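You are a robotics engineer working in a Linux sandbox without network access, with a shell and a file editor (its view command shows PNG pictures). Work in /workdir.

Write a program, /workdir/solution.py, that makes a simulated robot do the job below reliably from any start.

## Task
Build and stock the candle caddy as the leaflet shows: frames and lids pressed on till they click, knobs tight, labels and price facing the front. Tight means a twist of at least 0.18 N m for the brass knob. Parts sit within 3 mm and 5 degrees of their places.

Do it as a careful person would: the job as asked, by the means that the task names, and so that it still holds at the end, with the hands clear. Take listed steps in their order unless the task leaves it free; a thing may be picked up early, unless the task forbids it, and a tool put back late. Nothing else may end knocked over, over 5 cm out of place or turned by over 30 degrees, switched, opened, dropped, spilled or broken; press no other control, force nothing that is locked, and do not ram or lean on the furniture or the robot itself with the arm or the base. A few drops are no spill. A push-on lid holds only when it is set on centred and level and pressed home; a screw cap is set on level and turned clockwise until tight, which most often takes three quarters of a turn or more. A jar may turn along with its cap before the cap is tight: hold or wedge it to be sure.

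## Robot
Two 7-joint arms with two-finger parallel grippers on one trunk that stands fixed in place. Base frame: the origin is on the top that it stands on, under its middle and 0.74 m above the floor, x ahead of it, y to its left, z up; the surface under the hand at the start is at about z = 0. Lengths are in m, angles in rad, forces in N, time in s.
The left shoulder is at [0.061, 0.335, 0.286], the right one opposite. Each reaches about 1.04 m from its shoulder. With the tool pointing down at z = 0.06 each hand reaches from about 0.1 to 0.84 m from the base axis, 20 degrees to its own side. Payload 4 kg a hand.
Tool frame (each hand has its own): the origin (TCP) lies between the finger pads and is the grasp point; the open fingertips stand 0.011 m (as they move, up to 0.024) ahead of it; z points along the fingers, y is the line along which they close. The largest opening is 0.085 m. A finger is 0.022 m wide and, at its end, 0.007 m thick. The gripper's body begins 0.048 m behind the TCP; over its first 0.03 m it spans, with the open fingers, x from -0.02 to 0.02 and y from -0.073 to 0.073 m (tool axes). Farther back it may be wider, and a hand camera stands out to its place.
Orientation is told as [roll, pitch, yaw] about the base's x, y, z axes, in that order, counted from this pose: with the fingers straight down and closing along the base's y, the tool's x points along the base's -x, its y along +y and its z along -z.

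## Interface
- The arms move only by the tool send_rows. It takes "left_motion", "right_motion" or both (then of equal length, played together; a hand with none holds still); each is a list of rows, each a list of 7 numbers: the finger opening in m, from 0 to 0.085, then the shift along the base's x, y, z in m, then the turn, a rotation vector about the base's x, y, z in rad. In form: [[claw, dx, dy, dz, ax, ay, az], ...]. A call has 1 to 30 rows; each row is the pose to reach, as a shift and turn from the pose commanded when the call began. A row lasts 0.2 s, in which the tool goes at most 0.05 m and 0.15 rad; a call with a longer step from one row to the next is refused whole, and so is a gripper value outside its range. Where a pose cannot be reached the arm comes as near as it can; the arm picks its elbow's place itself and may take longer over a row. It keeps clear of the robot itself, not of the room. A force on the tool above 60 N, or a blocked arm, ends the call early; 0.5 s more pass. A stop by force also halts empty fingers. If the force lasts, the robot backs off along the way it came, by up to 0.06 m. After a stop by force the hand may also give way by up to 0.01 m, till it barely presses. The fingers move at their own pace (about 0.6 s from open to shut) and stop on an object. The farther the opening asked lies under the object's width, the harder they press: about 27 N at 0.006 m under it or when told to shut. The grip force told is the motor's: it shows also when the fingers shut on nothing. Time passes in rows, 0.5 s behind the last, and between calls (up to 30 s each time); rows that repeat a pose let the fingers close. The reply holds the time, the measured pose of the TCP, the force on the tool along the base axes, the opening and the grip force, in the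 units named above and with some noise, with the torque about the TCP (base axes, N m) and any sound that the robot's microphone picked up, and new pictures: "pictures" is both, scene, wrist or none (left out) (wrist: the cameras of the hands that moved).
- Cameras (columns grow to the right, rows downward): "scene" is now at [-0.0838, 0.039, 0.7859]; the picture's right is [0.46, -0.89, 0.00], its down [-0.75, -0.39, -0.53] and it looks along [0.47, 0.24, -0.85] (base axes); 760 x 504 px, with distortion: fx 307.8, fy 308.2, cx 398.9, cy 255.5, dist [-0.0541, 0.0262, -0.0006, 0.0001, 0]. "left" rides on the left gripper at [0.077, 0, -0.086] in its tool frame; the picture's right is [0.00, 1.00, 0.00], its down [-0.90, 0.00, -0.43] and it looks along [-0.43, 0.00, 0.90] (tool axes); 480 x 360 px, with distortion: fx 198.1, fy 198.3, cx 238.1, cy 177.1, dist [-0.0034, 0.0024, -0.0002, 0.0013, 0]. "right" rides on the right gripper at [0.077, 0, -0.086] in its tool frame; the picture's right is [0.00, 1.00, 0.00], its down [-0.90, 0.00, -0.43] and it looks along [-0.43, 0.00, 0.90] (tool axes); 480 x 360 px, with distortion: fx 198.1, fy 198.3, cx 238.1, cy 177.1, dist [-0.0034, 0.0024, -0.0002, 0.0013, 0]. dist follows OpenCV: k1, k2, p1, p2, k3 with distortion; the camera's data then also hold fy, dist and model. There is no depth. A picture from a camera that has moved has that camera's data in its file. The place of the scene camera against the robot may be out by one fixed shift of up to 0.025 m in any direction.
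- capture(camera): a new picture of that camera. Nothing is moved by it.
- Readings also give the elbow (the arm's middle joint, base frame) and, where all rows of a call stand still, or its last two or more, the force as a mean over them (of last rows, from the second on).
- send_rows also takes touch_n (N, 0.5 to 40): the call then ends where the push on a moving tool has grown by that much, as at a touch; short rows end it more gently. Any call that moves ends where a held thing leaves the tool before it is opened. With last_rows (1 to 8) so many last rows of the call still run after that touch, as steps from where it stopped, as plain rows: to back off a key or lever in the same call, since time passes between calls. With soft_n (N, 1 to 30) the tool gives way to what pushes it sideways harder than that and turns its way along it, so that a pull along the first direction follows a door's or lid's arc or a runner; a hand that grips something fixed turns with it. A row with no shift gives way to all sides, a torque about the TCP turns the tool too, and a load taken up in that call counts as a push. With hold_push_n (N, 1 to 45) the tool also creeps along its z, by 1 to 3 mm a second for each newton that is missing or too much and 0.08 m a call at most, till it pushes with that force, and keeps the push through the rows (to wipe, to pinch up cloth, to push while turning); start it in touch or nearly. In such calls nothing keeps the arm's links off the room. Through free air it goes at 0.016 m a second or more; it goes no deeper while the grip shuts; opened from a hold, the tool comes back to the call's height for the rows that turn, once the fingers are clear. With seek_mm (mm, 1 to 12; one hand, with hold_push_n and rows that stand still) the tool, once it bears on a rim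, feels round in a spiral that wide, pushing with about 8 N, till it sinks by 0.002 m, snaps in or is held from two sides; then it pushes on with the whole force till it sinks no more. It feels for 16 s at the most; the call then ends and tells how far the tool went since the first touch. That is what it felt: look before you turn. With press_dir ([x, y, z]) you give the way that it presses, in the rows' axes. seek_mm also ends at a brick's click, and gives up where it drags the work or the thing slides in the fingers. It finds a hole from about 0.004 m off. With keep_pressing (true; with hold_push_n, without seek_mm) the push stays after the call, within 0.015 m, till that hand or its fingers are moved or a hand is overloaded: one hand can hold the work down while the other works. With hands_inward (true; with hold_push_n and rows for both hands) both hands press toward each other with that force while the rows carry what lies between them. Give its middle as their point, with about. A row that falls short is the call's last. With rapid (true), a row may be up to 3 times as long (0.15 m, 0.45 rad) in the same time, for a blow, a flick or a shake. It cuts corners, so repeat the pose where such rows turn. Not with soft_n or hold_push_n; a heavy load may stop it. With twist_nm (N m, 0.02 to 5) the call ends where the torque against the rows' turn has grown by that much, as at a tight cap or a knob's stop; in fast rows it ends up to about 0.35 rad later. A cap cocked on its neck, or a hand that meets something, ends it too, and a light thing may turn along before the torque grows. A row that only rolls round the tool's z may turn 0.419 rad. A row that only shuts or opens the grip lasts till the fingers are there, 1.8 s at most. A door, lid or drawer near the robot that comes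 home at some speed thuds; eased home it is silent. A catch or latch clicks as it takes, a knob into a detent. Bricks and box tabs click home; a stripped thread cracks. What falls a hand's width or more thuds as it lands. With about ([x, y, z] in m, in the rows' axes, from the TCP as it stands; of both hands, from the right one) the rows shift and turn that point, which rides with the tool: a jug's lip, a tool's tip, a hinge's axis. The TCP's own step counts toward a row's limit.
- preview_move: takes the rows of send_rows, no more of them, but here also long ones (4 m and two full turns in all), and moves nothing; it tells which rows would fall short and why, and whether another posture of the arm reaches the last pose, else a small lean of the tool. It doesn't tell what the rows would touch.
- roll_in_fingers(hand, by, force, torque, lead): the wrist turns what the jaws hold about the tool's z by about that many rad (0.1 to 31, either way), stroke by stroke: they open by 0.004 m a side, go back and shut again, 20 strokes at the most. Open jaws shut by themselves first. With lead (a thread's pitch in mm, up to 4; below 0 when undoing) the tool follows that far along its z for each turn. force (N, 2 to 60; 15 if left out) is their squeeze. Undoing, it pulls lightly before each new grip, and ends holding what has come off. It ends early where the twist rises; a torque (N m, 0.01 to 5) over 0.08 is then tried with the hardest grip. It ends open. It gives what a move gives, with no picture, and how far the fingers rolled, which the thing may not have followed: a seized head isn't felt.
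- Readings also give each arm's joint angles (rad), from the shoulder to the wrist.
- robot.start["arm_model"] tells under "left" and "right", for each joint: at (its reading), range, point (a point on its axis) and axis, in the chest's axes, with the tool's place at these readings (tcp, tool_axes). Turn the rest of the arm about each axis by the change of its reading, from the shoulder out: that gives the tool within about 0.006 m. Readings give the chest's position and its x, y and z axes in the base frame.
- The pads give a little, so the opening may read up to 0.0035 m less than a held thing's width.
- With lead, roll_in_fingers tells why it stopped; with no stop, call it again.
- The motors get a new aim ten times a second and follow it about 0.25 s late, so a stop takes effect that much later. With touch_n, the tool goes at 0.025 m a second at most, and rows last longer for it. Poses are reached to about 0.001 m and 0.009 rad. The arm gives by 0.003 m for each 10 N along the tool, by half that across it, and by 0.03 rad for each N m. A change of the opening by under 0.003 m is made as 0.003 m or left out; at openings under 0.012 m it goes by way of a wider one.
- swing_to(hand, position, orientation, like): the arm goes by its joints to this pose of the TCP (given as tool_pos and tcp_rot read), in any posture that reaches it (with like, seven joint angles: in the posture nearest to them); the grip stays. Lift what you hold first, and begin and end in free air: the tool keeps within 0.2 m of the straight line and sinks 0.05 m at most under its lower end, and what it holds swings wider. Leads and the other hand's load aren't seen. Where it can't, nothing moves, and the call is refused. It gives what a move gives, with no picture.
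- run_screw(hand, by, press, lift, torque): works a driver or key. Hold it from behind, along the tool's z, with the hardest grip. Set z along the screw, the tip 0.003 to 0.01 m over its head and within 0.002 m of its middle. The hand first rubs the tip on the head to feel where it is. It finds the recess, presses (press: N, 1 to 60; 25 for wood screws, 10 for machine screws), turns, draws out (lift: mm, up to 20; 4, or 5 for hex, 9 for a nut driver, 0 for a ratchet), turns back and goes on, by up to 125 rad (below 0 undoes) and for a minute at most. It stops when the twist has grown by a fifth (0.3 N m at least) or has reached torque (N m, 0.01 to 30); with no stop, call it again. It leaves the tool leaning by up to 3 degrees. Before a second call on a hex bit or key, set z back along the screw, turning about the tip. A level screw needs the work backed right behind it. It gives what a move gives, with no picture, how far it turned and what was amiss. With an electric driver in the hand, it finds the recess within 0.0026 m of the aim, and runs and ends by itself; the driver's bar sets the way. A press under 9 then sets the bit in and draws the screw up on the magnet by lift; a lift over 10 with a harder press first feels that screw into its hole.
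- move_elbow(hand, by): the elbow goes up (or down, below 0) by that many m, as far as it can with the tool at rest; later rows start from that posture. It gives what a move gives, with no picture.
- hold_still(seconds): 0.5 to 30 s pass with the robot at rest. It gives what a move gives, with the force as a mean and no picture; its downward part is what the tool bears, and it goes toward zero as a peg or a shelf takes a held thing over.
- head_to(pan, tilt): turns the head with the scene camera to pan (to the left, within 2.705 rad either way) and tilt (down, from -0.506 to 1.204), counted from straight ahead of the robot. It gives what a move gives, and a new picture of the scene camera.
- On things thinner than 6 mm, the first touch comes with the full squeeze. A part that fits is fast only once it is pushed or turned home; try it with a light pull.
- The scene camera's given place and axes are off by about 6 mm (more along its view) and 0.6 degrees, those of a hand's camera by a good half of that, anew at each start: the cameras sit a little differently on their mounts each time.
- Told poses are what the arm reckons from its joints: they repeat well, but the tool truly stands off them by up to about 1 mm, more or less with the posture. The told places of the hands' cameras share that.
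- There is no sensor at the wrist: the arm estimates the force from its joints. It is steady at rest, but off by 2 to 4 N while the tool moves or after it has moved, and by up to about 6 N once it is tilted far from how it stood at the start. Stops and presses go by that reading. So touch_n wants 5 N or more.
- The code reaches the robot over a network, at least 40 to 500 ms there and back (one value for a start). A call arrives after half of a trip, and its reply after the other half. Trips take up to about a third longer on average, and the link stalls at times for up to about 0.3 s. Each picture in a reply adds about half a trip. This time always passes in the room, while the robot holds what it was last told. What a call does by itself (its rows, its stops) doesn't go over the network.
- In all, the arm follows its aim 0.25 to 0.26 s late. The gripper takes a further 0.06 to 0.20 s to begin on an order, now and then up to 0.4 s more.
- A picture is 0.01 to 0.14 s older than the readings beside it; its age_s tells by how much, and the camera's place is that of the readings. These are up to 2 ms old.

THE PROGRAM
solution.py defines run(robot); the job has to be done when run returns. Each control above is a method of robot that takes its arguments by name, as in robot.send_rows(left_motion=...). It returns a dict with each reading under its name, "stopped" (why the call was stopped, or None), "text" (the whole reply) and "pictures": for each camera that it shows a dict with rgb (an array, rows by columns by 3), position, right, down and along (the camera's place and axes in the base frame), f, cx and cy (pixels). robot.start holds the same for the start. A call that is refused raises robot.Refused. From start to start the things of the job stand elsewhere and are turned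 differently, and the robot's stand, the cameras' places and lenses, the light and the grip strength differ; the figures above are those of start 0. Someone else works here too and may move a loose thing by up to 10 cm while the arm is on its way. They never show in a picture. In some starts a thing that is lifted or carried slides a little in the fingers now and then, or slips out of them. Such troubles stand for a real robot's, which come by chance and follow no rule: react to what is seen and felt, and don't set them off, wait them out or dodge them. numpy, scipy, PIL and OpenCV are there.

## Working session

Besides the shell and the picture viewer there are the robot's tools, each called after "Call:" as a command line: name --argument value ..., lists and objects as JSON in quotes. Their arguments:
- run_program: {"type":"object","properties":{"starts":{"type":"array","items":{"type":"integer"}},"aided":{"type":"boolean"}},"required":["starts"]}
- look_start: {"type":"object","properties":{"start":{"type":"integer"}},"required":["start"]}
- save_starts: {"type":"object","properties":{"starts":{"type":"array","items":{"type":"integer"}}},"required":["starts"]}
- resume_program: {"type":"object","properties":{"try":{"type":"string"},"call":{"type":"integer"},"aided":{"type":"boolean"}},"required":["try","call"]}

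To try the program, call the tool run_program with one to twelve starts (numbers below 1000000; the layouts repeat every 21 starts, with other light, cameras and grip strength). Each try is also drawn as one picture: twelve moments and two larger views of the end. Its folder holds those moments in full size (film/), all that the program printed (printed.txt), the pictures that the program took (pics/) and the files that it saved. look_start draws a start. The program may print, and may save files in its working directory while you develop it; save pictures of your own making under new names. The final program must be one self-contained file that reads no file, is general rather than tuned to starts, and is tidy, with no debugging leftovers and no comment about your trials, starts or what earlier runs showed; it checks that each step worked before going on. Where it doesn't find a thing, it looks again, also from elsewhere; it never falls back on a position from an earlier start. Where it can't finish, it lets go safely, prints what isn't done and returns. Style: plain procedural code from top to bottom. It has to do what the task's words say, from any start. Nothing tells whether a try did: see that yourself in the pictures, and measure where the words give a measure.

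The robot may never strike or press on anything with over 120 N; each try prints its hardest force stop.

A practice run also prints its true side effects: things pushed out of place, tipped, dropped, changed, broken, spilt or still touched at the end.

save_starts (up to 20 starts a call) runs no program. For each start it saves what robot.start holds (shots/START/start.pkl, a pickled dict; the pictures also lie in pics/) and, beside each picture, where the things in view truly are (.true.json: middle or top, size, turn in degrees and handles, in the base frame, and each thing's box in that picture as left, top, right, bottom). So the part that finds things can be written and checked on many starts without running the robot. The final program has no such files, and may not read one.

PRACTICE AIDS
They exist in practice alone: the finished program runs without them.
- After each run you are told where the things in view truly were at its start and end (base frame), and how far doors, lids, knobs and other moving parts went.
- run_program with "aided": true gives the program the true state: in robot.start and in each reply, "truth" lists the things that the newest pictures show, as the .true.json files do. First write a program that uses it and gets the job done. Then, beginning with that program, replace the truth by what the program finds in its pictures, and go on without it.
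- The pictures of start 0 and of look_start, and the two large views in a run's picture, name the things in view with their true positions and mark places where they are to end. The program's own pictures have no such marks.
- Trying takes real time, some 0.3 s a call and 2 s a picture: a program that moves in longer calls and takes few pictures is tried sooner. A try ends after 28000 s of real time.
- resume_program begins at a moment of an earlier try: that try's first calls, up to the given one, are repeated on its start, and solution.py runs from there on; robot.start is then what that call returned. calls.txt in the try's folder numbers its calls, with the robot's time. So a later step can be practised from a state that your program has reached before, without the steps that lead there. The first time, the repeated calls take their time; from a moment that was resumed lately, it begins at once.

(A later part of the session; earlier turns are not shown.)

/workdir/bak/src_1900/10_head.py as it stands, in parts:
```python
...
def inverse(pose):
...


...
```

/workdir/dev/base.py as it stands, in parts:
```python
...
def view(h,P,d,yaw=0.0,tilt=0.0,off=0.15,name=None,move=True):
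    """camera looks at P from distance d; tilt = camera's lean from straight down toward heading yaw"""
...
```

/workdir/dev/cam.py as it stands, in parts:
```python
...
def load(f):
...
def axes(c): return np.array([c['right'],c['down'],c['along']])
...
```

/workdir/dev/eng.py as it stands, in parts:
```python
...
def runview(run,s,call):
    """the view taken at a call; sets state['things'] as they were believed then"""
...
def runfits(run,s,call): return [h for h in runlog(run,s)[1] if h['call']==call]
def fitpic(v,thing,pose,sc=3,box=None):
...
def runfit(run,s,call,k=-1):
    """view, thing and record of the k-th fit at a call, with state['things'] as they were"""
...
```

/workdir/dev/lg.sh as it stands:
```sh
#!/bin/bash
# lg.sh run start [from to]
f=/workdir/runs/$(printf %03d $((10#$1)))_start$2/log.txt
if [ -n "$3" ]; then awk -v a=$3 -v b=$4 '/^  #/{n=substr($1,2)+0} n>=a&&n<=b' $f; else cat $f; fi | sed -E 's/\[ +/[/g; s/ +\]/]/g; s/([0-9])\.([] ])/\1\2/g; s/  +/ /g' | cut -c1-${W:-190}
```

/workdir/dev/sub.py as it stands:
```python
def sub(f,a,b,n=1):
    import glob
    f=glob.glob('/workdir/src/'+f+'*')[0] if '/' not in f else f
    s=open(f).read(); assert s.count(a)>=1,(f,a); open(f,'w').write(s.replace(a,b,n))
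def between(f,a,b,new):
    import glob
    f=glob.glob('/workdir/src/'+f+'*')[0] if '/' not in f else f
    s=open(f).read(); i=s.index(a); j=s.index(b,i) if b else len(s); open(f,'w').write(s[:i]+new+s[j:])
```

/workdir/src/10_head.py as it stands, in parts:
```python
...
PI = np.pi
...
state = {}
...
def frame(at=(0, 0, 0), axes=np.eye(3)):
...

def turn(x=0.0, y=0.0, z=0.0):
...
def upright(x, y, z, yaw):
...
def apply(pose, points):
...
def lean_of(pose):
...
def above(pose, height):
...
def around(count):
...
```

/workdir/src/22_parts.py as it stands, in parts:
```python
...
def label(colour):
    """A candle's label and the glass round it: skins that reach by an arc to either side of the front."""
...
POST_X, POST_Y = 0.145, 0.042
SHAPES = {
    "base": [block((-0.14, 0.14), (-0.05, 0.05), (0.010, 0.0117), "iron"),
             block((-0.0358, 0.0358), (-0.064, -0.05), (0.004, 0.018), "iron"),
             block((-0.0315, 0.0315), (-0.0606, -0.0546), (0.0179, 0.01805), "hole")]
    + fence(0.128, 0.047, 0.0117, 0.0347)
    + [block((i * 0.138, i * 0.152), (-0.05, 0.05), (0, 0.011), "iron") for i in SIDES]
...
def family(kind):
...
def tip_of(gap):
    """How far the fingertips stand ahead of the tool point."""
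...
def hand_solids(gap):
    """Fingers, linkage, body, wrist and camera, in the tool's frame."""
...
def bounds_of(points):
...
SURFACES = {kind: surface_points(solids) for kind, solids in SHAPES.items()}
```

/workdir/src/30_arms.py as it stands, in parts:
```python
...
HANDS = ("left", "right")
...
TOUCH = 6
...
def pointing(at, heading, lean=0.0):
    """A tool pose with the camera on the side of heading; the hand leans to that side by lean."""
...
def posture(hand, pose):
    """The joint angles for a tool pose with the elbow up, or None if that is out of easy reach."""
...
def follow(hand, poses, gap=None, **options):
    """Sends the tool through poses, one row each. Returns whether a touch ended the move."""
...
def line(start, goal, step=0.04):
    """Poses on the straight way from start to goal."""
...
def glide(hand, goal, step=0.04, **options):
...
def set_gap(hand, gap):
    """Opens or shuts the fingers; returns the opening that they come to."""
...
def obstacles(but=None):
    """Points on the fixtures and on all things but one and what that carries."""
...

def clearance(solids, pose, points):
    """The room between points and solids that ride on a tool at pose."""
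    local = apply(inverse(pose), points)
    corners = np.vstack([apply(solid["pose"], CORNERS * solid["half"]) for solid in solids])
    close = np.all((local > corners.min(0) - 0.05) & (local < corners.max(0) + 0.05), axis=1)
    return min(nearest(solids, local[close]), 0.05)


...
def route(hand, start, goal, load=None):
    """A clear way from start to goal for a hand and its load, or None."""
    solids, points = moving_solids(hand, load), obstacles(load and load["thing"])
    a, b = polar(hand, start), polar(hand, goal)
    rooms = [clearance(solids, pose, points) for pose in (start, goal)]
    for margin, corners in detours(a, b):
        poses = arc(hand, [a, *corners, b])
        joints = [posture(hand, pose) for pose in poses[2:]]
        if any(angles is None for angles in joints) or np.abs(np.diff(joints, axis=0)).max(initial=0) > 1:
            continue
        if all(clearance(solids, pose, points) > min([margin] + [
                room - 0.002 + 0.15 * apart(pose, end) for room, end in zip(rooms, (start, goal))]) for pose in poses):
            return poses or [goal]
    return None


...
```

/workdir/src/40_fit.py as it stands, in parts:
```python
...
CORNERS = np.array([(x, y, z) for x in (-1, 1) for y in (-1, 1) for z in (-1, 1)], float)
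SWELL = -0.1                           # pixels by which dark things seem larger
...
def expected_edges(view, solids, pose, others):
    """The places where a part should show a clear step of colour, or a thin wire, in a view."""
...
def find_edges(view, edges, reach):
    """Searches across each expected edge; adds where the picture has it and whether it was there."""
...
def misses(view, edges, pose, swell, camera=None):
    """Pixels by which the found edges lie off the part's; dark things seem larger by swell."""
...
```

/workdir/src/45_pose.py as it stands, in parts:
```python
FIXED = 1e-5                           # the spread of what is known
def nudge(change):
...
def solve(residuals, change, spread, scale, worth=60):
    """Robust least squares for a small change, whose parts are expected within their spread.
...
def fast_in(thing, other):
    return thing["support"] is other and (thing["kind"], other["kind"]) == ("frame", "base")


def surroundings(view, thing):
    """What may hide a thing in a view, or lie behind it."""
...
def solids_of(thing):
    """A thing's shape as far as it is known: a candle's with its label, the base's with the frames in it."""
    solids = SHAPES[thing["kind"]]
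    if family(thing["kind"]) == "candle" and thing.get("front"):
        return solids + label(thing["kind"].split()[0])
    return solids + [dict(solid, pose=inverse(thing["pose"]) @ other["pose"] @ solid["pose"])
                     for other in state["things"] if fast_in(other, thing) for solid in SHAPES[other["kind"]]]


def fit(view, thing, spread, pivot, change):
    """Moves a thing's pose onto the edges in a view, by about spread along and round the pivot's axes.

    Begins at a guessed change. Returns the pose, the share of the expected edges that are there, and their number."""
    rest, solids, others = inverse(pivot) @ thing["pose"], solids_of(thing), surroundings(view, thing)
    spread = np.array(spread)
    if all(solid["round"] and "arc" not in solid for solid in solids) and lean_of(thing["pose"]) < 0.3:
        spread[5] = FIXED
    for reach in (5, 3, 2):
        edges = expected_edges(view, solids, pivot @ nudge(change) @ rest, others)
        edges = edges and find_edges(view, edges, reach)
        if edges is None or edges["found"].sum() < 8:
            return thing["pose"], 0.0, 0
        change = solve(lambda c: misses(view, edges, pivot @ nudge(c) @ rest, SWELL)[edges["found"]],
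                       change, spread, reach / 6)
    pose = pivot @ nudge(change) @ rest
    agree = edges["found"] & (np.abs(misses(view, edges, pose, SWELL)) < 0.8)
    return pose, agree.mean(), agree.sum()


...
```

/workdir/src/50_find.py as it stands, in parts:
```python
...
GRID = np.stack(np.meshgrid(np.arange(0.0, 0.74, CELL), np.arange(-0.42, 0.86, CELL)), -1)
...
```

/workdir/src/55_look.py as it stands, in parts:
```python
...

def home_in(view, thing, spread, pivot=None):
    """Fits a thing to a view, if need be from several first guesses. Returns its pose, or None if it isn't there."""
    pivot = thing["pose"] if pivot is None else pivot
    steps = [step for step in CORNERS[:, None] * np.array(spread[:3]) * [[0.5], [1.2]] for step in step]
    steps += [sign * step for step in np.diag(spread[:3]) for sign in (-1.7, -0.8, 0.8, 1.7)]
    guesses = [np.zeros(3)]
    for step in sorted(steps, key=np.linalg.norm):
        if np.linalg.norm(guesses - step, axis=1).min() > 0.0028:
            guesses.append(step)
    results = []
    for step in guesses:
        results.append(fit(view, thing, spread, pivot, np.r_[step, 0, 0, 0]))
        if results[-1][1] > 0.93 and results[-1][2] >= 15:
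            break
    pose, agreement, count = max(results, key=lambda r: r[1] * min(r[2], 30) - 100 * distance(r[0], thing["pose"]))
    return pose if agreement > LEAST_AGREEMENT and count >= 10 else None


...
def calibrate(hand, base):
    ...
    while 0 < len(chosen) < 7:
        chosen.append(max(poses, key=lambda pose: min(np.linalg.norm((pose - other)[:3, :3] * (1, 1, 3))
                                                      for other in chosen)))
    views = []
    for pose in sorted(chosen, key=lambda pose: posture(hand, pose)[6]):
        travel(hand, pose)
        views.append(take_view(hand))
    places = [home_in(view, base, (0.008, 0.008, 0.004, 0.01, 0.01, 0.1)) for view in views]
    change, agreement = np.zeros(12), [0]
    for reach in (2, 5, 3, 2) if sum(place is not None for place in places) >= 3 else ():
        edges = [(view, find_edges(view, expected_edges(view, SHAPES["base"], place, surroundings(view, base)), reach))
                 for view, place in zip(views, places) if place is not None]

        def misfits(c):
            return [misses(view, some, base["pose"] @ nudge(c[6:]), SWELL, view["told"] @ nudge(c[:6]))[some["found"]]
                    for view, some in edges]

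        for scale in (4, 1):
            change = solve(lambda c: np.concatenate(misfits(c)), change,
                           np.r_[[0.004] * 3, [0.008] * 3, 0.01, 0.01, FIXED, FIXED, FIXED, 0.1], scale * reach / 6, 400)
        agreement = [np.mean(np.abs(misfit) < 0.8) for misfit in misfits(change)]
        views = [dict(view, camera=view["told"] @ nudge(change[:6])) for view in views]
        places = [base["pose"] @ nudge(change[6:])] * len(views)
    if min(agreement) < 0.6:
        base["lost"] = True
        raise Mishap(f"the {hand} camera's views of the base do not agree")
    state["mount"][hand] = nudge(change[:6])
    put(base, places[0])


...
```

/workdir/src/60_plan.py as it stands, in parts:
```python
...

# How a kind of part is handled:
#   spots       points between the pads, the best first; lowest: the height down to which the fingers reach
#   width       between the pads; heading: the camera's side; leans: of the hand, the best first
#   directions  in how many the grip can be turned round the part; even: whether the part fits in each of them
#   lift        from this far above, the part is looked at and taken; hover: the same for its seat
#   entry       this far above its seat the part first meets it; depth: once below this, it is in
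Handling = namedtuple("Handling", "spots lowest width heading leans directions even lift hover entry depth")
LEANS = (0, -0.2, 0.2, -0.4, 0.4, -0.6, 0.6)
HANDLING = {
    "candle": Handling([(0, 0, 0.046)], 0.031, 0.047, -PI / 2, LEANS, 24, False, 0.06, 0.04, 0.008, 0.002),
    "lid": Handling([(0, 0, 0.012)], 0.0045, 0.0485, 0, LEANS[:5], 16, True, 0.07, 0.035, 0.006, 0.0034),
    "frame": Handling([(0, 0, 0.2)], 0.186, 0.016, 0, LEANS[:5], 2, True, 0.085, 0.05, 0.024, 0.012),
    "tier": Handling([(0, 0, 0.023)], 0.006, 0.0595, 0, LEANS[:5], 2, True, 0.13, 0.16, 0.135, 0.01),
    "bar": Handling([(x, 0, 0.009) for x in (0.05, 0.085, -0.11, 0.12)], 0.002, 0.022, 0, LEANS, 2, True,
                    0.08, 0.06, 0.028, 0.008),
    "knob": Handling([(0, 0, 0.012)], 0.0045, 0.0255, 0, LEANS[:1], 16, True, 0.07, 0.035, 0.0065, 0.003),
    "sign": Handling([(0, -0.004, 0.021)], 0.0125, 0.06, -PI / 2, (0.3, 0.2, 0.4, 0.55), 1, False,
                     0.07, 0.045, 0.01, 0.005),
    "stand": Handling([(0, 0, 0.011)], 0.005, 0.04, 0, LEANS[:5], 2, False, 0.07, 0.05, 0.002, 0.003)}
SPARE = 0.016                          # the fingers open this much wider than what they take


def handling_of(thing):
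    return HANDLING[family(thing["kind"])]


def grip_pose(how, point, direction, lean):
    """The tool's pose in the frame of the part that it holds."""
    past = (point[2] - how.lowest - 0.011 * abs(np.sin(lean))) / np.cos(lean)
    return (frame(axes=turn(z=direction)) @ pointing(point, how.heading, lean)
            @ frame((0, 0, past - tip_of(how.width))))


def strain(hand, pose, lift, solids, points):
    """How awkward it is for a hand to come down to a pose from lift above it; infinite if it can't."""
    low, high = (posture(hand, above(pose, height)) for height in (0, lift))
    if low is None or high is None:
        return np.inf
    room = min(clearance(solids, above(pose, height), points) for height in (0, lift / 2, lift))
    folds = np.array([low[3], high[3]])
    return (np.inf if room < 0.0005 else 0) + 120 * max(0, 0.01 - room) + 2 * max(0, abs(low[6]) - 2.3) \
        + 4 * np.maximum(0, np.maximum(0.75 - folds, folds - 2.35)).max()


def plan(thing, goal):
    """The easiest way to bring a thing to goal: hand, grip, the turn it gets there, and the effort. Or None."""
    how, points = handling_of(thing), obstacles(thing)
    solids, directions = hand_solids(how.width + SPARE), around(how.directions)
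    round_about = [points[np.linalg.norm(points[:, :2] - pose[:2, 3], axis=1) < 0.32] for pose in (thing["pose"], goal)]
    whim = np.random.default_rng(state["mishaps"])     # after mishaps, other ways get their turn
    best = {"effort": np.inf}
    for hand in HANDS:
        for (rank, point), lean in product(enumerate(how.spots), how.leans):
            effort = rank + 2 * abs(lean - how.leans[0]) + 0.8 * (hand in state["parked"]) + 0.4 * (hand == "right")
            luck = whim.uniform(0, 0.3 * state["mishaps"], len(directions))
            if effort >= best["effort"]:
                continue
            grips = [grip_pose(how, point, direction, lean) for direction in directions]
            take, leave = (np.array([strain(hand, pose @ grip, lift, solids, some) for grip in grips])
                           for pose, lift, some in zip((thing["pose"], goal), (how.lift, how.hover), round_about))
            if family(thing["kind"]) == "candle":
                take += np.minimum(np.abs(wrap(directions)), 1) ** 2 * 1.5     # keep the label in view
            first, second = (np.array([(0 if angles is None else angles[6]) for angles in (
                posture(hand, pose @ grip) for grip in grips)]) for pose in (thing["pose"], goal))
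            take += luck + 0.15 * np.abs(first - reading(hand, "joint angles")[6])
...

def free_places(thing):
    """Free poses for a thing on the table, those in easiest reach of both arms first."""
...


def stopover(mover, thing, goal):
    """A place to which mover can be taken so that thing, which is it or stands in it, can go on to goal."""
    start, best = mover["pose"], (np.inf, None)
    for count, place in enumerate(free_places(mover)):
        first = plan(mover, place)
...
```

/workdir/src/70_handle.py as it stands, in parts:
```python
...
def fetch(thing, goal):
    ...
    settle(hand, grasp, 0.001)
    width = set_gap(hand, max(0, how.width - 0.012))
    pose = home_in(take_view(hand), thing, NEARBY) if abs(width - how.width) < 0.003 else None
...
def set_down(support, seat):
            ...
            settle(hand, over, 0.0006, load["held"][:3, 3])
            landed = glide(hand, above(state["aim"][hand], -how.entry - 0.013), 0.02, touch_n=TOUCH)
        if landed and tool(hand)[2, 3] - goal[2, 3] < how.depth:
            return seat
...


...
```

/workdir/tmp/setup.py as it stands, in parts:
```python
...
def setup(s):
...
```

```bash
cd /workdir; cp -r src bak/src_2000; dev/lg.sh 25 6 | grep -E "MISHAP|mount|==|stopover" | cut -c1-200 | head -50; dev/lg.sh 25 6 | awk '/install bar/{p=1} p' | head -20 | cut -c1-170; dev/lg.sh 25 6 | sed -n '8,34p' | grep -v "#"
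```

```text
!!! MISHAP ("the right camera's views of the base do not agree",) call 53 calibrate < persist < run
 mount right [-2.3 2.9 3.1] [-0 -0 -0.3] base [244.8 189.2 -0] [0 -0 91.4] ERR -0.2 -0.6 -0.0 yaw -0.6 tilt 0
 mount left [0.3 3.3 -8.2] [0.4 -0.2 0.1] base [244.6 188.7 -0] [0 -0 91.4] ERR -0.4 -1.1 -0.0 yaw -0.6 tilt 0
== install brown candle call 109 t205 real 167 cpu 22
== install green candle call 139 t254 real 219 cpu 28
!!! MISHAP ('the green candle does not sit right',) call 179 inspect < install < persist < run
== install brown candle call 199 t345 real 311 cpu 42
== install lid call 225 t385 real 348 cpu 46
== install lid call 241 t408 real 368 cpu 49
== install lid call 256 t432 real 387 cpu 51
== install frame call 277 t466 real 415 cpu 53
== install frame call 296 t497 real 441 cpu 55
== install tier call 315 t530 real 477 cpu 57
== install green candle call 336 t565 real 512 cpu 58
== install brown candle call 371 t617 real 594 cpu 64
!!! MISHAP ('the brown candle does not sit right',) call 416 inspect < install < persist < run
== install lid call 440 t747 real 850 cpu 83
== install lid call 459 t780 real 913 cpu 85
== install bar call 481 t816 real 983 cpu 87
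 - stopover
!!! MISHAP ('no hand can bring the bar to its place',) call 481 stopover < take_up < bring < install < persist < run
 - stopover
!!! MISHAP ('no hand can bring the bar to its place',) call 481 stopover < take_up < bring < install < persist < run
 - stopover
!!! MISHAP ('no hand can bring the bar to its place',) call 481 stopover < take_up < bring < install < persist < run
 - stopover
!!! MISHAP ('no hand can bring the bar to its place',) call 481 stopover < take_up < bring < install < persist < run
 - stopover
!!! MISHAP ('no hand can bring the bar to its place',) call 481 stopover < take_up < bring < install < persist < run
 - stopover
!!! MISHAP ('no hand can bring the bar to its place',) call 481 stopover < take_up < bring < install < persist < run
 - stopover
!!! MISHAP ('no hand can bring the bar to its place',) call 481 stopover < take_up < bring < install < persist < run
 - stopover
!!! MISHAP ('no hand can bring the bar to its place',) call 481 stopover < take_up < bring < install < persist < run
== install bar call 481 t816 real 983 cpu 87
 - look_ahead
 plan bar [0.145 0.177] None 2.3s
 plan bar [0.145 0.177] None 0.9s
 - stopover
 plan bar [0.145 0.177] None 0.6s
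 plan bar [0.145 0.177] None 0.9s
 plan bar [0.145 0.177] None 0.8s
 plan bar [0.145 0.177] None 0.7s
 plan bar [0.145 0.177] None 0.9s
 plan bar [0.145 0.177] None 0.6s
 plan bar [0.145 0.177] None 0.8s
 plan bar [0.145 0.177] None 0.9s
 plan bar [0.145 0.177] None 0.5s
 plan bar [0.145 0.177] None 0.7s
 plan bar [0.145 0.177] None 0.9s
 plan bar [0.145 0.177] None 0.8s
 plan bar [0.145 0.177] None 1.0s
 plan bar [0.145 0.177] None 0.8s
 plan bar [0.145 0.177] None 0.5s
 base [240 187.8 0] [0 0 92.9]
 tier [408 184 0] [0 0 82.3]
 bar [148 176 0] [0 0 92.8]
 rack [116 -128 0] [0 0 94.2]
 lid [416 -196 0] [0 0 0]
 lid [376 -116 0] [0 0 0]
 lid [244 -80 0] [0 0 0]
 lid [388 -44 0] [0 0 0]
 lid [272 -220 0] [0 0 0]
 stand [352 628 0] [0 0 68.8]
 knob [412 432 0] [0 0 0]
 knob [292 532 0] [0 0 0]
 green candle [200 460 0] [0 0 0]
 green candle [200 388 0] [0 0 0]
 brown candle [268 644 0] [0 0 0]
 brown candle [92 508 0] [0 0 0]
 brown candle [276 428 0] [0 0 0]
 frame [119.3 -172.9 6] [0 0 94.2]
 frame [112.7 -83.1 6] [0 0 94.2]
 sign [352 628 6] [0 0 68.8]
```

```bash
cd /workdir; cat > tmp/b6.py <<'E'
exec(open('tmp/setup.py').read())
setup(6)
st,used=pickle.load(open('runs/025_start6/states/481.pkl','rb')); state.update(st)
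bar=[t for t in state['things'] if t['kind']=='bar'][0]; base=used[0]
goal=base['pose']@frame((0,0,0.2345)); how=handling_of(bar); pts=obstacles(bar); sol=hand_solids(how.width+SPARE)
print(bar['pose'][:3,3],base['pose'][:3,3])
for hand in HANDS:
  for p in how.spots:
    for lean in how.leans:
      for d in (0,PI):
        g=grip_pose(how,p,d,lean); P=bar['pose']@g
        ok=[posture(hand,above(P,h)) is not None for h in (0,how.lift)]
        if all(ok): print(hand,p[0],lean,round(d),'room',[round(1000*clearance(sol,above(P,h),pts),1) for h in(0,.04,.08)],'leave',[round(strain(hand,goal@grip_pose(how,p,e,lean),how.hover,sol,pts),1) for e in(0,PI)])
E
python3 tmp/b6.py; python3 - <<'E'
import json,glob,numpy as np
for s in range(20):
    T={}
    for f in glob.glob(f'/workdir/shots/{s}/pics/*.true.json'):
        for t in json.load(open(f))['things']: T[t['name']]=t
    b=T['caddy base']; a=np.radians(b['yaw']); R=np.array([[np.cos(a),-np.sin(a)],[np.sin(a),np.cos(a)]])
    o=[]
    for n in('wooden handle bar','upper tier'):
        t=T.get(n); o.append(f"{n[-4:]} {np.round(t['centre'][:2],3)} rel {((np.array(t['centre'][:2])-b['centre'][:2])@R).round(3)} yaw {t['yaw']}" if t else '')
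    print(s,np.round(b['centre'][:2],3),b['yaw'],*o)
E
```

```text
[ 0.1452  0.1773 -0.    ] [ 0.2446  0.189  -0.    ]
left 0.05 0.2 3 room [np.float64(-1.2), np.float64(-1.9), np.float64(-1.5)] leave [np.float64(0.0), np.float64(0.0)]
left 0.05 0.4 3 room [np.float64(-0.2), np.float64(-2.2), np.float64(-2.0)] leave [np.float64(0.0), np.float64(0.0)]
left 0.05 0.6 3 room [np.float64(-0.3), np.float64(-2.3), np.float64(-2.3)] leave [np.float64(0.0), np.float64(0.0)]
left 0.085 0.2 3 room [np.float64(-1.7), np.float64(-2.3), np.float64(-1.0)] leave [np.float64(0.0), np.float64(0.0)]
left 0.085 0.4 3 room [np.float64(-5.5), np.float64(-2.3), np.float64(-1.0)] leave [np.float64(0.0), np.float64(0.0)]
left 0.085 0.6 3 room [np.float64(-12.0), np.float64(-2.6), np.float64(1.8)] leave [np.float64(0.0), np.float64(0.0)]
left 0.12 0.2 3 room [np.float64(-8.1), np.float64(-2.6), np.float64(6.0)] leave [np.float64(0.0), np.float64(0.0)]
left 0.12 0.4 3 room [np.float64(-6.4), np.float64(-2.6), np.float64(15.6)] leave [np.float64(0.0), np.float64(0.0)]
left 0.12 0.6 3 room [np.float64(4.4), np.float64(-2.3), np.float64(16.6)] leave [np.float64(0.0), np.float64(0.0)]
right 0.05 0 0 room [np.float64(-15.6), np.float64(-15.6), np.float64(-15.6)] leave [np.float64(0.2), np.float64(0.9)]
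right 0.05 -0.2 0 room [np.float64(-4.5), np.float64(-4.5), np.float64(-4.2)] leave [np.float64(0.0), np.float64(1.0)]
right 0.05 0.2 0 room [np.float64(-19.7), np.float64(-18.0), np.float64(-19.7)] leave [inf, np.float64(0.7)]
right 0.05 0.2 3 room [np.float64(-1.2), np.float64(-1.9), np.float64(-1.5)] leave [inf, np.float64(0.7)]
right 0.05 0.4 0 room [np.float64(-19.4), np.float64(-20.3), np.float64(-20.3)] leave [inf, np.float64(0.3)]
right 0.085 0 0 room [np.float64(-20.3), np.float64(-18.2), np.float64(-20.3)] leave [inf, np.float64(0.8)]
right 0.085 -0.2 0 room [np.float64(-15.7), np.float64(-15.7), np.float64(-15.7)] leave [np.float64(0.0), np.float64(0.9)]
right 0.085 0.2 0 room [np.float64(-20.3), np.float64(-19.9), np.float64(-18.9)] leave [inf, np.float64(0.6)]
right -0.11 0 0 room [np.float64(-0.2), np.float64(-2.3), np.float64(1.2)] leave [np.float64(0.0), inf]
right -0.11 0.2 0 room [np.float64(-1.7), np.float64(-2.2), np.float64(-1.8)] leave [np.float64(0.0), np.float64(1.0)]
right -0.11 0.4 0 room [np.float64(-0.0), np.float64(-1.9), np.float64(-1.8)] leave [np.float64(0.0), np.float64(0.8)]
right -0.11 0.6 0 room [np.float64(1.3), np.float64(-1.5), np.float64(-1.7)] leave [inf, np.float64(0.3)]
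right 0.12 0 0 room [np.float64(-19.1), np.float64(-19.1), np.float64(-19.1)] leave [inf, np.float64(0.8)]
right 0.12 -0.2 0 room [np.float64(-20.2), np.float64(-19.7), np.float64(-20.3)] leave [np.float64(0.2), np.float64(0.9)]
right 0.12 0.2 0 room [np.float64(-17.2), np.float64(-17.2), np.float64(-17.4)] leave [inf, np.float64(0.5)]
right 0.12 -0.4 0 room [np.float64(-16.7), np.float64(-15.8), np.float64(-15.7)] leave [np.float64(0.0), np.float64(1.0)]
0 [0.374 0.226] 86.0  bar [0.18  0.222] rel [-0.018  0.193] yaw -94.0 tier [0.513 0.259] rel [ 0.043 -0.136] yaw 91.0
1 [0.306 0.222] -107.0  bar [0.12  0.095] rel [ 0.176 -0.141] yaw -101.0 tier [0.479 0.245] rel [-0.073  0.159] yaw 79.0
2 [0.37 0.21] 89.0  bar [0.232 0.249] rel [0.037 0.139] yaw 100.0 tier [0.569 0.286] rel [ 0.079 -0.198] yaw 85.0
3 [0.39  0.274] 90.0  bar [0.266 0.256] rel [-0.018  0.124] yaw -101.0 tier [0.568 0.233] rel [-0.041 -0.178] yaw 93.0
4 [0.357 0.212] 113.0  bar [0.199 0.242] rel [0.089 0.134] yaw 86.0 tier [0.525 0.303] rel [ 0.018 -0.19 ] yaw 92.0
5 [0.389 0.217] 100.0  bar [0.212 0.377] rel [0.188 0.147] yaw 81.0 tier [0.543 0.264] rel [ 0.02 -0.16] yaw 89.0
6 [0.252 0.19 ] 92.0  bar [0.147 0.177] rel [-0.009  0.105] yaw -88.0 tier [0.41  0.184] rel [-0.012 -0.158] yaw 84.0
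7 [0.37 0.24] 94.0  bar [0.232 0.228] rel [-0.002  0.139] yaw 104.0 tier [0.555 0.257] rel [ 0.004 -0.186] yaw 99.0
8 [0.356 0.227] 90.0  bar [0.181 0.273] rel [0.046 0.175] yaw 90.0 tier [0.551 0.293] rel [ 0.066 -0.195] yaw 88.0
9 [0.356 0.222] -100.0  bar [0.171 0.199] rel [ 0.055 -0.178] yaw 86.0 tier [0.51  0.236] rel [-0.041  0.149] yaw 90.0
10 [0.297 0.232] 80.0  bar [0.161 0.358] rel [0.1   0.156] yaw -88.0 tier [0.449 0.277] rel [ 0.071 -0.142] yaw 92.0
11 [0.344 0.206] -79.0  bar [0.205 0.206] rel [-0.027 -0.136] yaw 82.0 tier [0.516 0.232] rel [0.007 0.174] yaw 95.0
12 [0.403 0.223] 96.0  bar [0.233 0.236] rel [0.031 0.168] yaw 84.0 tier [0.549 0.275] rel [ 0.036 -0.151] yaw 89.0
13 [0.288 0.211] -81.0  bar [0.157 0.223] rel [-0.032 -0.128] yaw 83.0 tier [0.463 0.222] rel [0.017 0.175] yaw 83.0
14 [0.322 0.238] 92.0  bar [0.203 0.291] rel [0.057 0.117] yaw 99.0 tier [0.494 0.296] rel [ 0.052 -0.174] yaw 82.0
15 [0.393 0.266] 95.0  bar [0.229 0.248] rel [-0.004  0.165] yaw 90.0 tier [0.559 0.29 ] rel [ 0.009 -0.167] yaw 95.0
16 [0.433 0.224] 82.0  bar [0.248 0.312] rel [0.061 0.195] yaw 93.0 tier [0.577 0.223] rel [ 0.019 -0.143] yaw 95.0
17 [0.41  0.238] 94.0  bar [0.254 0.232] rel [0.005 0.156] yaw 83.0 tier [0.569 0.303] rel [ 0.054 -0.163] yaw -91.0
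18 [0.355 0.26 ] -82.0  bar [0.189 0.257] rel [-0.02  -0.165] yaw -69.0 tier [0.492 0.376] rel [-0.096  0.152] yaw 92.0
19 [0.299 0.249] 93.0  bar [0.169 0.209] rel [-0.033  0.132] yaw 96.0 tier [0.436 0.251] rel [-0.005 -0.137] yaw 83.0
```

```bash
cd /workdir; dev/lg.sh 25 6 1 66 | grep -E "fit@|MISH| r " | cut -c1-150 | head -40; dev/lg.sh 25 6 139 182 | grep -v "plan " | cut -c1-150
```

```text
 #1 t1 r 3 p[364 1.4 380.5] F[1 1 -0] gap85.3 sw8 q7 2.31
 #2 t8 r swing_to p[419.8 -330 660] F[2 2 -0] gap85.3 sw7 q7 0.00
 #31 t54 r swing_to p[175.9 73.4 379.9] F[1 0 -0] gap85.3 sw6 q7 -2.47
 #32 t58 r 17 p[221.1 233.4 145.7] F[1 2 0] gap85.3 sw9 q7 -2.58
 #35 t61 r 8 p[260.1 139.7 144.4] F[2 1 0] gap85.3 sw72 q7 -2.04
 #38 t66 r 12 p[241.2 188.3 155] F[1 1 1] gap85.3 sw78 q7 -1.49
 #41 t70 r 15 p[239.8 139.2 145.6] F[3 1 1] gap85.3 sw152 q7 -0.28
 #44 t74 r move_elbow {'by': 0.2} p[240.1 139.3 145.8] F[2 -0 0] gap85.3 sw63 q7 0.40
 #45 t76 r 9 p[238.9 189.7 155.1] F[2 0 2] gap85.3 sw78 q7 0.86
 #48 t81 r 15 p[202.4 150.6 144] F[1 1 1] gap85.3 sw101 q7 1.65
 #51 t85 r 11 p[289.1 187.8 145.6] F[2 2 -0] gap85.3 sw113 q7 1.89
 fit@34 base q0.99 n287 x1 moved [-2.3 -3.4 2.4] [-5 2 -30] at [243.6 185.7 2.4] ERR -1.4 -4.1 2.5 yaw -0.8 tilt 0
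 fit@37 base q0.96 n567 x4 moved [-4.1 -4.8 0.1] [7 5 -31] at [245 183.9 0.1] ERR -0.0 -5.9 0.0 yaw -0.9 tilt 0
 fit@40 base q0.99 n632 x4 moved [-1.4 -8.5 1.3] [4 2 -30] at [248.6 186.8 1.3] ERR 3.6 -3.0 1.3 yaw -0.8 tilt 0
 fit@43 base q0.99 n312 x26 moved [4 -7.6 2.7] [0 -1 -30] at [247.4 192.2 2.7] ERR 2.4 2.3 2.7 yaw -0.8 tilt 0
 fit@47 base q1.00 n478 x8 moved [5.8 -4.2 1.8] [-3 -5 -31] at [243.9 193.8 1.8] ERR -1.1 3.9 1.8 yaw -0.9 tilt 0
 fit@50 base q0.91 n418 x29 moved [0 0 -1] [-9 -4 -26] at [240 187.8 -1] ERR -5.0 -2.0 -0.9 yaw -0.6 tilt 0
 fit@53 base q1.00 n314 x1 moved [4.1 -2 3.2] [1 0 -30] at [241.8 192 3.2] ERR -3.2 2.1 3.2 yaw -0.8 tilt 0
!!! MISHAP ("the right camera's views of the base do not agree",) call 53 calibrate < persist < run
 #54 t96 r 8 p[241.1 81.3 380.7] F[2 0 1] gap85.3 sw107 q7 1.82
 #55 t102 r swing_to p[419.8 -330.7 660] F[2 0 -1] gap85.3 sw5 q7 0.01
 fit@59 base q0.81 n142 x17 moved [-2.4 -3.4 -0] [0 -0 -23] at [243.5 185.6 -0] ERR -1.5 -4.2 -0.0 yaw -0.4 tilt 0
 #62 t125 r swing_to p[178.4 72.9 379.6] F[2 2 1] gap85.3 sw10 q7 -2.47
 #63 t129 r 17 p[224.3 230.3 145.3] F[1 0 0] gap85.3 sw9 q7 -2.58
 #66 t132 r 8 p[264 137.1 144.8] F[2 2 1] gap85.3 sw74 q7 -2.06
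 #140 t263 l 20 p[199.9 434.6 135.3] F[-1 2 0] gap62.8 sw-101 q7 2.40
 fit@142 green candle q0.77 n53 x17 moved [-3.3 0.9 -0] [0 -0 0] at [196.7 388.9 -0] ERR -1.3 -0.1 -0.0 yaw 104.0 tilt 0
 front@142 False turned 0.0 off camera 0 ERR -1.3 -0.1 -0.0 yaw 104.0 tilt 0
 #143 t266 l 4 p[181.9 432.3 135.1] F[-0 1 2] gap62.8 sw-76 q7 2.40
 fit@145 green candle q0.83 n59 x17 moved [0.2 -0.1 -0] [0 0 0] at [196.9 388.8 -0] ERR -1.1 -0.2 -0.0 yaw 104.0 tilt 0
 front@145 False turned 0.0 off camera 22 ERR -1.1 -0.2 -0.0 yaw 104.0 tilt 0
 #146 t272 l 16 p[215.8 380.4 144.5] F[0 0 1] gap62.8 sw-11 q7 0.38
 fit@148 green candle q0.95 n69 x1 moved [0.2 -0.4 -0] [-0 -0 0] at [197.1 388.3 -0] ERR -0.9 -0.7 -0.0 yaw 104.0 tilt 0
 front@148 False turned 2.0 off camera 66 ERR -0.9 -0.7 -0.0 yaw 106.0 tilt 0
 #149 t274 l 4 p[217.4 387.3 144.9] F[-0 0 0] gap62.8 sw-10 q7 0.18
 fit@151 green candle q0.94 n68 x1 moved [0.1 0.2 -0] [0 -0 0] at [197.2 388.5 -0] ERR -0.8 -0.5 -0.0 yaw 106.0 tilt 0
 front@151 False turned 4.0 off camera 84 ERR -0.8 -0.5 -0.0 yaw 110.0 tilt 0
 #152 t277 l 4 p[215.8 393.7 145] F[-2 -0 0] gap62.8 sw-7 q7 -0.01
 fit@154 green candle q0.97 n68 x1 moved [0.1 -0.1 -0] [-0 -0 0] at [197.3 388.4 -0] ERR -0.7 -0.6 -0.0 yaw 110.0 tilt 0
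 front@154 False turned -2.0 off camera 109 ERR -0.7 -0.6 -0.0 yaw 108.0 tilt 0
 - fetch
 #155 t285 l 13 p[199.8 382.7 114.2] F[-1 1 1] gap62.8 sw-56 q7 0.03
 fit@157 green candle q1.00 n37 x1 moved [3.7 -0 -0] [0 0 0] at [203.7 460 -0] ERR -0.3 -1.0 -0.0 yaw -78.0 tilt 0
 fit@157 brown candle q0.97 n68 x1 moved [4.6 -0.6 -0] [-0 -0 -0] at [280.6 427.4 -0] ERR -0.4 -0.6 -0.0 yaw -132.0 tilt 0
 fit@157 green candle q1.00 n70 x1 moved [0.2 0.3 -0] [0 0 0] at [197.5 388.7 -0] ERR -0.5 -0.3 -0.0 yaw 108.0 tilt 0
 #158 t290 l 5 {'touch_n': 6} p[200.1 383.2 54.1] F[-2 0 3] gap62.8 sw-55 q7 -0.18
 #159 t292 l 1 p[200.1 383.2 54.3] F[-2 0 3] gap46.4 sw-55 q7 -0.18
 fit@161 green candle q1.00 n13 x5 moved [1.9 -1.4 -0] [-0 0 0] at [199.5 387.4 -0] ERR 2.5 -0.6 -0.0 yaw 107.0 tilt 0
 #162 t294 l 4 p[200.7 382.9 113.7] F[-1 1 -1] gap46.4 sw-55 q7 0.04
 - set_down
 #163 t298 l 15 p[249.5 188.4 105.4] F[-1 2 -1] gap46.4 sw-43 q7 -0.47
 fit@165 green candle HELD q0.95 n35 x1 moved [-2.8 1.2 0.7] [-16 -50 -0] at [243.2 186.3 50.5] ERR -0.8 0.3 -0.5 yaw 107.3 tilt 0
 front@165 False turned 81.9 off camera -52 ERR -0.8 0.3 -0.5 yaw -170.7 tilt 0
 fit@165 base q0.90 n403 x5 moved [-0 -0.2 0] [0 -0 -2] at [244.9 188.9 -0] ERR -0.1 -0.9 -0.0 yaw -0.7 tilt 0
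 #166 t301 l 3 {'touch_n': 6} p[248.4 188.6 78.7] F[-1 -1 -2] gap46.4 sw-44 q7 -0.48
 #167 t302 l 1 p[249.2 189.9 78.2] F[-2 -1 -1] gap46.4 sw-44 q7 -0.48
 #168 t303 l 2 {'touch_n': 6} p[249.5 189.8 67.5] F[-2 0 1] gap46.4 sw-45 q7 -0.46 STOP the force on the tool changed by as much as w
 - let_go
 #169 t304 l 1 p[249.4 189.8 67.4] F[-2 0 0] gap62.8 sw-45 q7 -0.46
 #170 t306 l 4 p[249.4 189.9 127.6] F[-1 -1 -1] gap62.8 sw-37 q7 -0.52
 - inspect
 fit@172 green candle q0.93 n42 x1 moved [-2.3 0.4 0] [0 0 -0] at [244.5 186.7 11.7] ERR -0.5 -1.3 -0.3 yaw 106.3 tilt 0
 front@172 False turned -152.0 off camera -178 ERR -0.5 -1.3 -0.3 yaw -45.7 tilt 0
 - find_front
 #173 t312 l 21 p[235 182.4 157.1] F[-2 0 1] gap62.8 sw-67 q7 0.38
 #174 t314 l 8 p[228.6 180.2 156.8] F[-1 2 2] gap62.8 sw-25 q7 1.42
 fit@176 green candle q0.71 n35 x17 moved [-0.5 0.4 -0] [0 -0 -0] at [244.6 187.2 11.7] ERR -0.4 -0.8 -0.3 yaw -45.7 tilt 0
 front@176 False turned 40.0 off camera -47 ERR -0.4 -0.8 -0.3 yaw -5.7 tilt 0
 #177 t317 l 7 p[238 170.7 157.2] F[-1 2 0] gap62.8 sw-63 q7 0.61
 fit@179 green candle q0.87 n33 x17 moved [-0.1 -0.1 -0] [-0 0 0] at [244.5 187.2 11.7] ERR -0.5 -0.8 -0.3 yaw -5.7 tilt 0
 front@179 True turned 6.2 off camera -8 ERR -0.5 -0.8 -0.3 yaw 0.5 tilt 0
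!!! MISHAP ('the green candle does not sit right',) call 179 inspect < install < persist < run
 - find_front
 #180 t320 l 1 p[237.8 170.9 157.1] F[-1 2 0] gap62.8 sw-62 q7 0.61
 fit@182 green candle q0.84 n31 x17 moved [0 -0 -0] [-0 0 0] at [244.5 187.1 11.7] ERR -0.5 -0.9 -0.3 yaw 0.5 tilt 0
 front@182 True turned -0.1 off camera -8 ERR -0.5 -0.9 -0.3 yaw 0.4 tilt 0
 - fetch
```

```bash
cd /workdir; cat > tmp/cal.py <<'E'
exec(open('tmp/setup.py').read())
setup(6)
calls=[34,37,40,43,47,50,53]
V=[runview(25,6,c) for c in calls]
v,base,h=runfit(25,6,34)
import itertools
views=V
places=[runfits(25,6,c)[0]['result'] for c in calls]
change=np.zeros(12)
for reach in (2,5,3,2):
    edges = [(view, find_edges(view, expected_edges(view, SHAPES["base"], place, surroundings(view, base)), reach)) for view, place in zip(views, places)]
    def misfits(c):
        return [misses(view, some, base["pose"] @ nudge(c[6:]), SWELL, view["told"] @ nudge(c[:6]))[some["found"]] for view, some in edges]
    for scale in (4,1):
        change = solve(lambda c: np.concatenate(misfits(c)), change, np.r_[[0.004] * 3, [0.008] * 3, 0.01, 0.01, FIXED, FIXED, FIXED, 0.1], scale * reach / 6, 400)
    print(reach,(1000*change).round(1),[round(np.mean(np.abs(m) < 0.8),2) for m in misfits(change)])
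    views = [dict(view, camera=view["told"] @ nudge(change[:6])) for view in views]
    places = [base["pose"] @ nudge(change[6:])] * len(views)
cv2.imwrite('tmp/a.png',fitpic(views[5],base,places[5],2))
E
python3 tmp/cal.py
```

```text
2 [ -2.4   2.9   3.1  -0.1  -0.1  -5.5   1.2  -4.9  -0.    0.   -0.  -25.9] [np.float64(0.97), np.float64(0.58), np.float64(1.0), np.float64(0.99), np.float64(0.99), np.float64(0.91), np.float64(1.0)]
5 [ -2.1   3.2   3.2   1.1  -1.3  -3.1   1.2  -5.   -0.    0.   -0.  -28.6] [np.float64(0.97), np.float64(0.77), np.float64(0.99), np.float64(0.98), np.float64(0.99), np.float64(0.85), np.float64(0.99)]
3 [ -2.3   3.1   3.1   0.6  -0.5  -4.3   1.2  -4.9  -0.    0.   -0.  -27.1] [np.float64(0.97), np.float64(0.66), np.float64(0.99), np.float64(0.99), np.float64(0.99), np.float64(0.87), np.float64(0.99)]
2 [ -2.4   3.    3.1   0.3   0.   -5.4   1.2  -4.9  -0.    0.   -0.  -26. ] [np.float64(0.98), np.float64(0.59), np.float64(1.0), np.float64(0.99), np.float64(0.99), np.float64(0.93), np.float64(0.99)]
```

```bash
cd /workdir
cat > tmp/e1.py <<'E'
exec(open('dev/sub.py').read())
# yaw of round things is never fitted; level pivot
sub('45','''    if all(solid["round"] and "arc" not in solid for solid in solids) and lean_of(thing["pose"]) < 0.3:''',
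 '''    if all(solid["round"] for solid in solids) and abs(thing["pose"][2, 2]) > 0.95:''')
sub('45','''    return thing["support"] is other and (thing["kind"], other["kind"]) == ("frame", "base")''',
 '''    return thing["support"] is other and thing.get("fast", False)''')
sub('45','''    """A thing's shape as far as it is known: a candle's with its label, the base's with the frames in it."""
    solids = SHAPES[thing["kind"]]
    if family(thing["kind"]) == "candle" and thing.get("front"):
        return solids + label(thing["kind"].split()[0])
''','''    """A thing's shape as far as it is known, with its label and with the parts that are fast in it."""
    solids = SHAPES[thing["kind"]]
    if family(thing["kind"]) == "candle" and thing.get("front"):
        solids = solids + label(thing["kind"].split()[0])
''')
sub('55','''    change, agreement = np.zeros(12), [0]''','''    change, agreement = np.zeros(12), [0, 0]''')
sub('55','''    if min(agreement) < 0.6:''','''    if sorted(agreement)[1] < 0.7:''')
sub('55','''    pivot = thing["pose"] if pivot is None else pivot
''','''    pivot = level_frame(thing) if pivot is None else pivot
''')
sub('55','''def home_in(view''','''def level_frame(thing):
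    """Level axes at a thing's foot, or at its middle if it lies."""
    pose = thing["pose"]
    return pose if lean_of(pose) < 0.3 else frame(apply(pose, SURFACES[thing["kind"]].mean(0)))


def home_in(view''')
# table as an obstacle
sub('30','''def clearance(solids, pose, points):
    """The room between points and solids that ride on a tool at pose."""
    local = apply(inverse(pose), points)
    corners = np.vstack([apply(solid["pose"], CORNERS * solid["half"]) for solid in solids])
''','''def corners_of(solids):
    return np.vstack([apply(solid["pose"], CORNERS * solid["half"]) for solid in solids])


def over_table(solids, pose):
    return apply(pose, corners_of(solids))[:, 2].min()


def clearance(solids, pose, points):
    """The room between points and solids that ride on a tool at pose."""
    local, corners = apply(inverse(pose), points), corners_of(solids)
''')
sub('30','''    rooms = [clearance(solids, pose, points) for pose in (start, goal)]
''','''
    def room_at(pose):
        return min(clearance(solids, pose, points), over_table(solids, pose))

    rooms = [room_at(start), room_at(goal)]
''')
sub('30','''        if all(clearance(solids, pose, points) > min(''','''        if all(room_at(pose) > min(''')
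between('60','def grip_pose(','def strain(','''def grips_for(thing, goal):
    """Tool poses in a part's frame with which it can be taken and set at goal: (effort, the grip in each direction)."""
    how = handling_of(thing)
    tipped = max(lean_of(thing["pose"]), lean_of(goal)) > 0.3
    spots, leans = ([(0, 0, how.middle)], np.linspace(-2.5, 2.5, 36)) if tipped else (how.spots, how.leans)
    for (rank, point), lean in product(enumerate(spots), leans):
        grips = [frame(axes=turn(z=direction)) @ pointing(point, how.heading, lean) for direction in around(how.directions)]
        if tipped:
            ends = [min((pose @ grip for grip in grips), key=lambda end: end[2, 2]) for pose in (thing["pose"], goal)]
            effort = 4 + 4 * max(end[2, 2] for end in ends)
            past = min(0.008, *((end[2, 3] - SKIM - 0.011 * abs(end[2, 0])) / max(-end[2, 2], 0.1) for end in ends))
        else:
            effort = rank + 2 * abs(lean - leans[0])
            past = (point[2] - how.lowest - 0.011 * abs(np.sin(lean))) / np.cos(lean)
        if effort < 2.05 or not tipped:
            yield effort, [grip @ frame((0, 0, past - tip_of(how.width))) for grip in grips]


''')
sub('60','''    low, high = (posture(hand, above(pose, height)) for height in (0, lift))
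    if low is None or high is None:
''','''    low, high = (posture(hand, above(pose, height)) for height in (0, lift))
    if low is None or high is None or abs(pose[2, 1]) > 0.2 or over_table(solids, pose) < SKIM / 2:
''')
between('60','''        for (rank, point), lean in product(enumerate(how.spots), how.leans):
            effort = rank + 2 * abs(lean - how.leans[0]) + 0.8''','''            take, leave =''','''        for effort, grips in grips_for(thing, goal):
            effort += 0.8 * (hand in state["parked"]) + 0.4 * (hand == "right")
            luck = whim.uniform(0, 0.3 * state["mishaps"], len(directions))
            if effort >= best["effort"]:
                continue
''')
between('60','# How a kind of part is handled','def handling_of','''# How a kind of part is handled:
#   spots       points between the pads, the best first; lowest: the height down to which the fingers reach
#   middle      the height at which it is held when it has fallen over
#   width       between the pads; heading: the camera's side; leans: of the hand, the best first
#   directions  in how many the grip can be turned round the part; even: whether the part fits in each of them
#   lift        from this far above, the part is looked at and taken; hover: the same for its seat
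#   entry       this far above its seat the part first meets it; depth: once below this, it is in
Handling = namedtuple("Handling", "spots lowest middle width heading leans directions even lift hover entry depth")
LEANS = (0, -0.2, 0.2, -0.4, 0.4, -0.6, 0.6)
HANDLING = {
    "candle": Handling([(0, 0, 0.046)], 0.031, 0.038, 0.047, -PI / 2, LEANS, 24, False, 0.06, 0.04, 0.008, 0.004),
    "lid": Handling([(0, 0, 0.012)], 0.0045, 0.0115, 0.0485, 0, LEANS[:5], 16, True, 0.07, 0.035, 0.006, 0.0034),
    "frame": Handling([(0, 0, 0.2)], 0.186, 0.14, 0.016, 0, LEANS[:5], 2, True, 0.085, 0.05, 0.024, 0.012),
    "tier": Handling([(0, 0, 0.023)], 0.006, 0.012, 0.0595, 0, LEANS[:5], 2, True, 0.13, 0.16, 0.135, 0.01),
    "bar": Handling([(x, 0, 0.009) for x in (0.05, 0.085, -0.11, 0.12)], 0.002, 0.008, 0.022, 0, LEANS, 2, True,
                    0.08, 0.06, 0.028, 0.008),
    "knob": Handling([(0, 0, 0.012)], 0.0045, 0.011, 0.0255, 0, LEANS[:1], 16, True, 0.07, 0.035, 0.0065, 0.003),
    "sign": Handling([(0, -0.004, 0.021)], 0.0125, 0.015, 0.06, -PI / 2, (0.3, 0.2, 0.4, 0.55), 1, False,
                     0.07, 0.045, 0.01, 0.005),
    "stand": Handling([(0, 0, 0.011)], 0.005, 0.009, 0.04, 0, LEANS[:5], 2, False, 0.07, 0.05, 0.002, 0.003)}
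SPARE = 0.016                          # the fingers open this much wider than what they take
SKIM = 0.001                           # the fingertips stay this far over the table


''')
between('60','def free_places(','def stopover(','''def resting(kind, axes):
    """The pose of a part that rests on the table with its axes turned so, and its middle over the origin."""
    points = SURFACES[kind] @ axes.T
    return frame((*-(points.min(0) + points.max(0))[:2] / 2, -points[:, 2].min()), axes)


def room_beside(pose):
    """How far a place lies from the line between the caddy's frames."""
    x, y, _ = np.abs(apply(inverse(state["base"]["pose"]), pose[:3, 3]))
    return np.hypot(max(0, x - POST_X), y)


def free_places(thing, axes):
    """Free poses on the table for a thing with its axes turned so, those in easiest reach of both arms first."""
    points, box, rest = obstacles(thing), [bounds_of(SURFACES[thing["kind"]])], resting(thing["kind"], axes)
    places = [place for place in GRID[::10, ::10].reshape(-1, 2) if room_beside(upright(*place, 0, 0)) > 0.14
              and cv2.pointPolygonTest(state["table"], tuple(place.tolist()), True) > 0.03]
    for place in sorted(places, key=lambda at: sum((np.linalg.norm(at - shoulder[:2]) - 0.45) ** 2
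                                                   for shoulder in state["shoulder"].values())):
        for yaw in around(8):
            pose = upright(*place, 0, yaw) @ rest
            if clearance(box, pose, points) > 0.04:
                yield pose


''')
sub('60','''enumerate(free_places(mover)):''','''enumerate(free_places(mover, start[:3, :3])):''')
# gentle landing, full grip
sub('70','''    width = set_gap(hand, max(0, how.width - 0.012))''','''    width = set_gap(hand, 0)''')
sub('70','''            landed = glide(hand, above(state["aim"][hand], -how.entry - 0.013), 0.02, touch_n=TOUCH)
''','''            near = above(state["aim"][hand], -how.entry)
            landed = follow(hand, line(state["aim"][hand], near, 0.02) + line(near, above(near, -0.013), 0.00105),
                            touch_n=TOUCH)
''')
E
python3 tmp/e1.py; sed -n '/^def plan/,/^def resting/p' src/60_plan.py; sed -n 1,30p dev/ex8.py
```

```text
def plan(thing, goal):
    """The easiest way to bring a thing to goal: hand, grip, the turn it gets there, and the effort. Or None."""
    how, points = handling_of(thing), obstacles(thing)
    solids, directions = hand_solids(how.width + SPARE), around(how.directions)
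    round_about = [points[np.linalg.norm(points[:, :2] - pose[:2, 3], axis=1) < 0.32] for pose in (thing["pose"], goal)]
    whim = np.random.default_rng(state["mishaps"])     # after mishaps, other ways get their turn
    best = {"effort": np.inf}
    for hand in HANDS:
        for effort, grips in grips_for(thing, goal):
            effort += 0.8 * (hand in state["parked"]) + 0.4 * (hand == "right")
            luck = whim.uniform(0, 0.3 * state["mishaps"], len(directions))
            if effort >= best["effort"]:
                continue
            take, leave = (np.array([strain(hand, pose @ grip, lift, solids, some) for grip in grips])
                           for pose, lift, some in zip((thing["pose"], goal), (how.lift, how.hover), round_about))
            if family(thing["kind"]) == "candle":
                take += np.minimum(np.abs(wrap(directions)), 1) ** 2 * 1.5     # keep the label in view
            first, second = (np.array([(0 if angles is None else angles[6]) for angles in (
                posture(hand, pose @ grip) for grip in grips)]) for pose in (thing["pose"], goal))
            take += luck + 0.15 * np.abs(first - reading(hand, "joint angles")[6])
            totals = effort + take[:, None] + leave + 0.1 * np.abs(first[:, None] - second)
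            totals[~(how.even | np.eye(len(grips), dtype=bool))] = np.inf
            i, j = np.unravel_index(totals.argmin(), totals.shape)
            if totals[i, j] < best["effort"] and route(
                    hand, above(thing["pose"] @ grips[i], how.lift), above(goal @ grips[j], how.hover),
                    {"thing": thing, "held": inverse(grips[i]), "width": how.width}):
                best = {"effort": totals[i, j], "hand": hand, "grip": grips[i], "spin": grips[j] @ inverse(grips[i])}
    return best if "hand" in best else None


def resting(kind, axes):
def _experiment(robot):
    begin(robot); survey()
    foot=state['fixtures'][-1][0]+0.16
    for y in (0.52,0.68):
        P=pointing((max(foot-0.03,0.12),y,0.27),0.0,0.2)
        try: travel('left',P); take_view('left')
        except Mishap as e: print(e)
```

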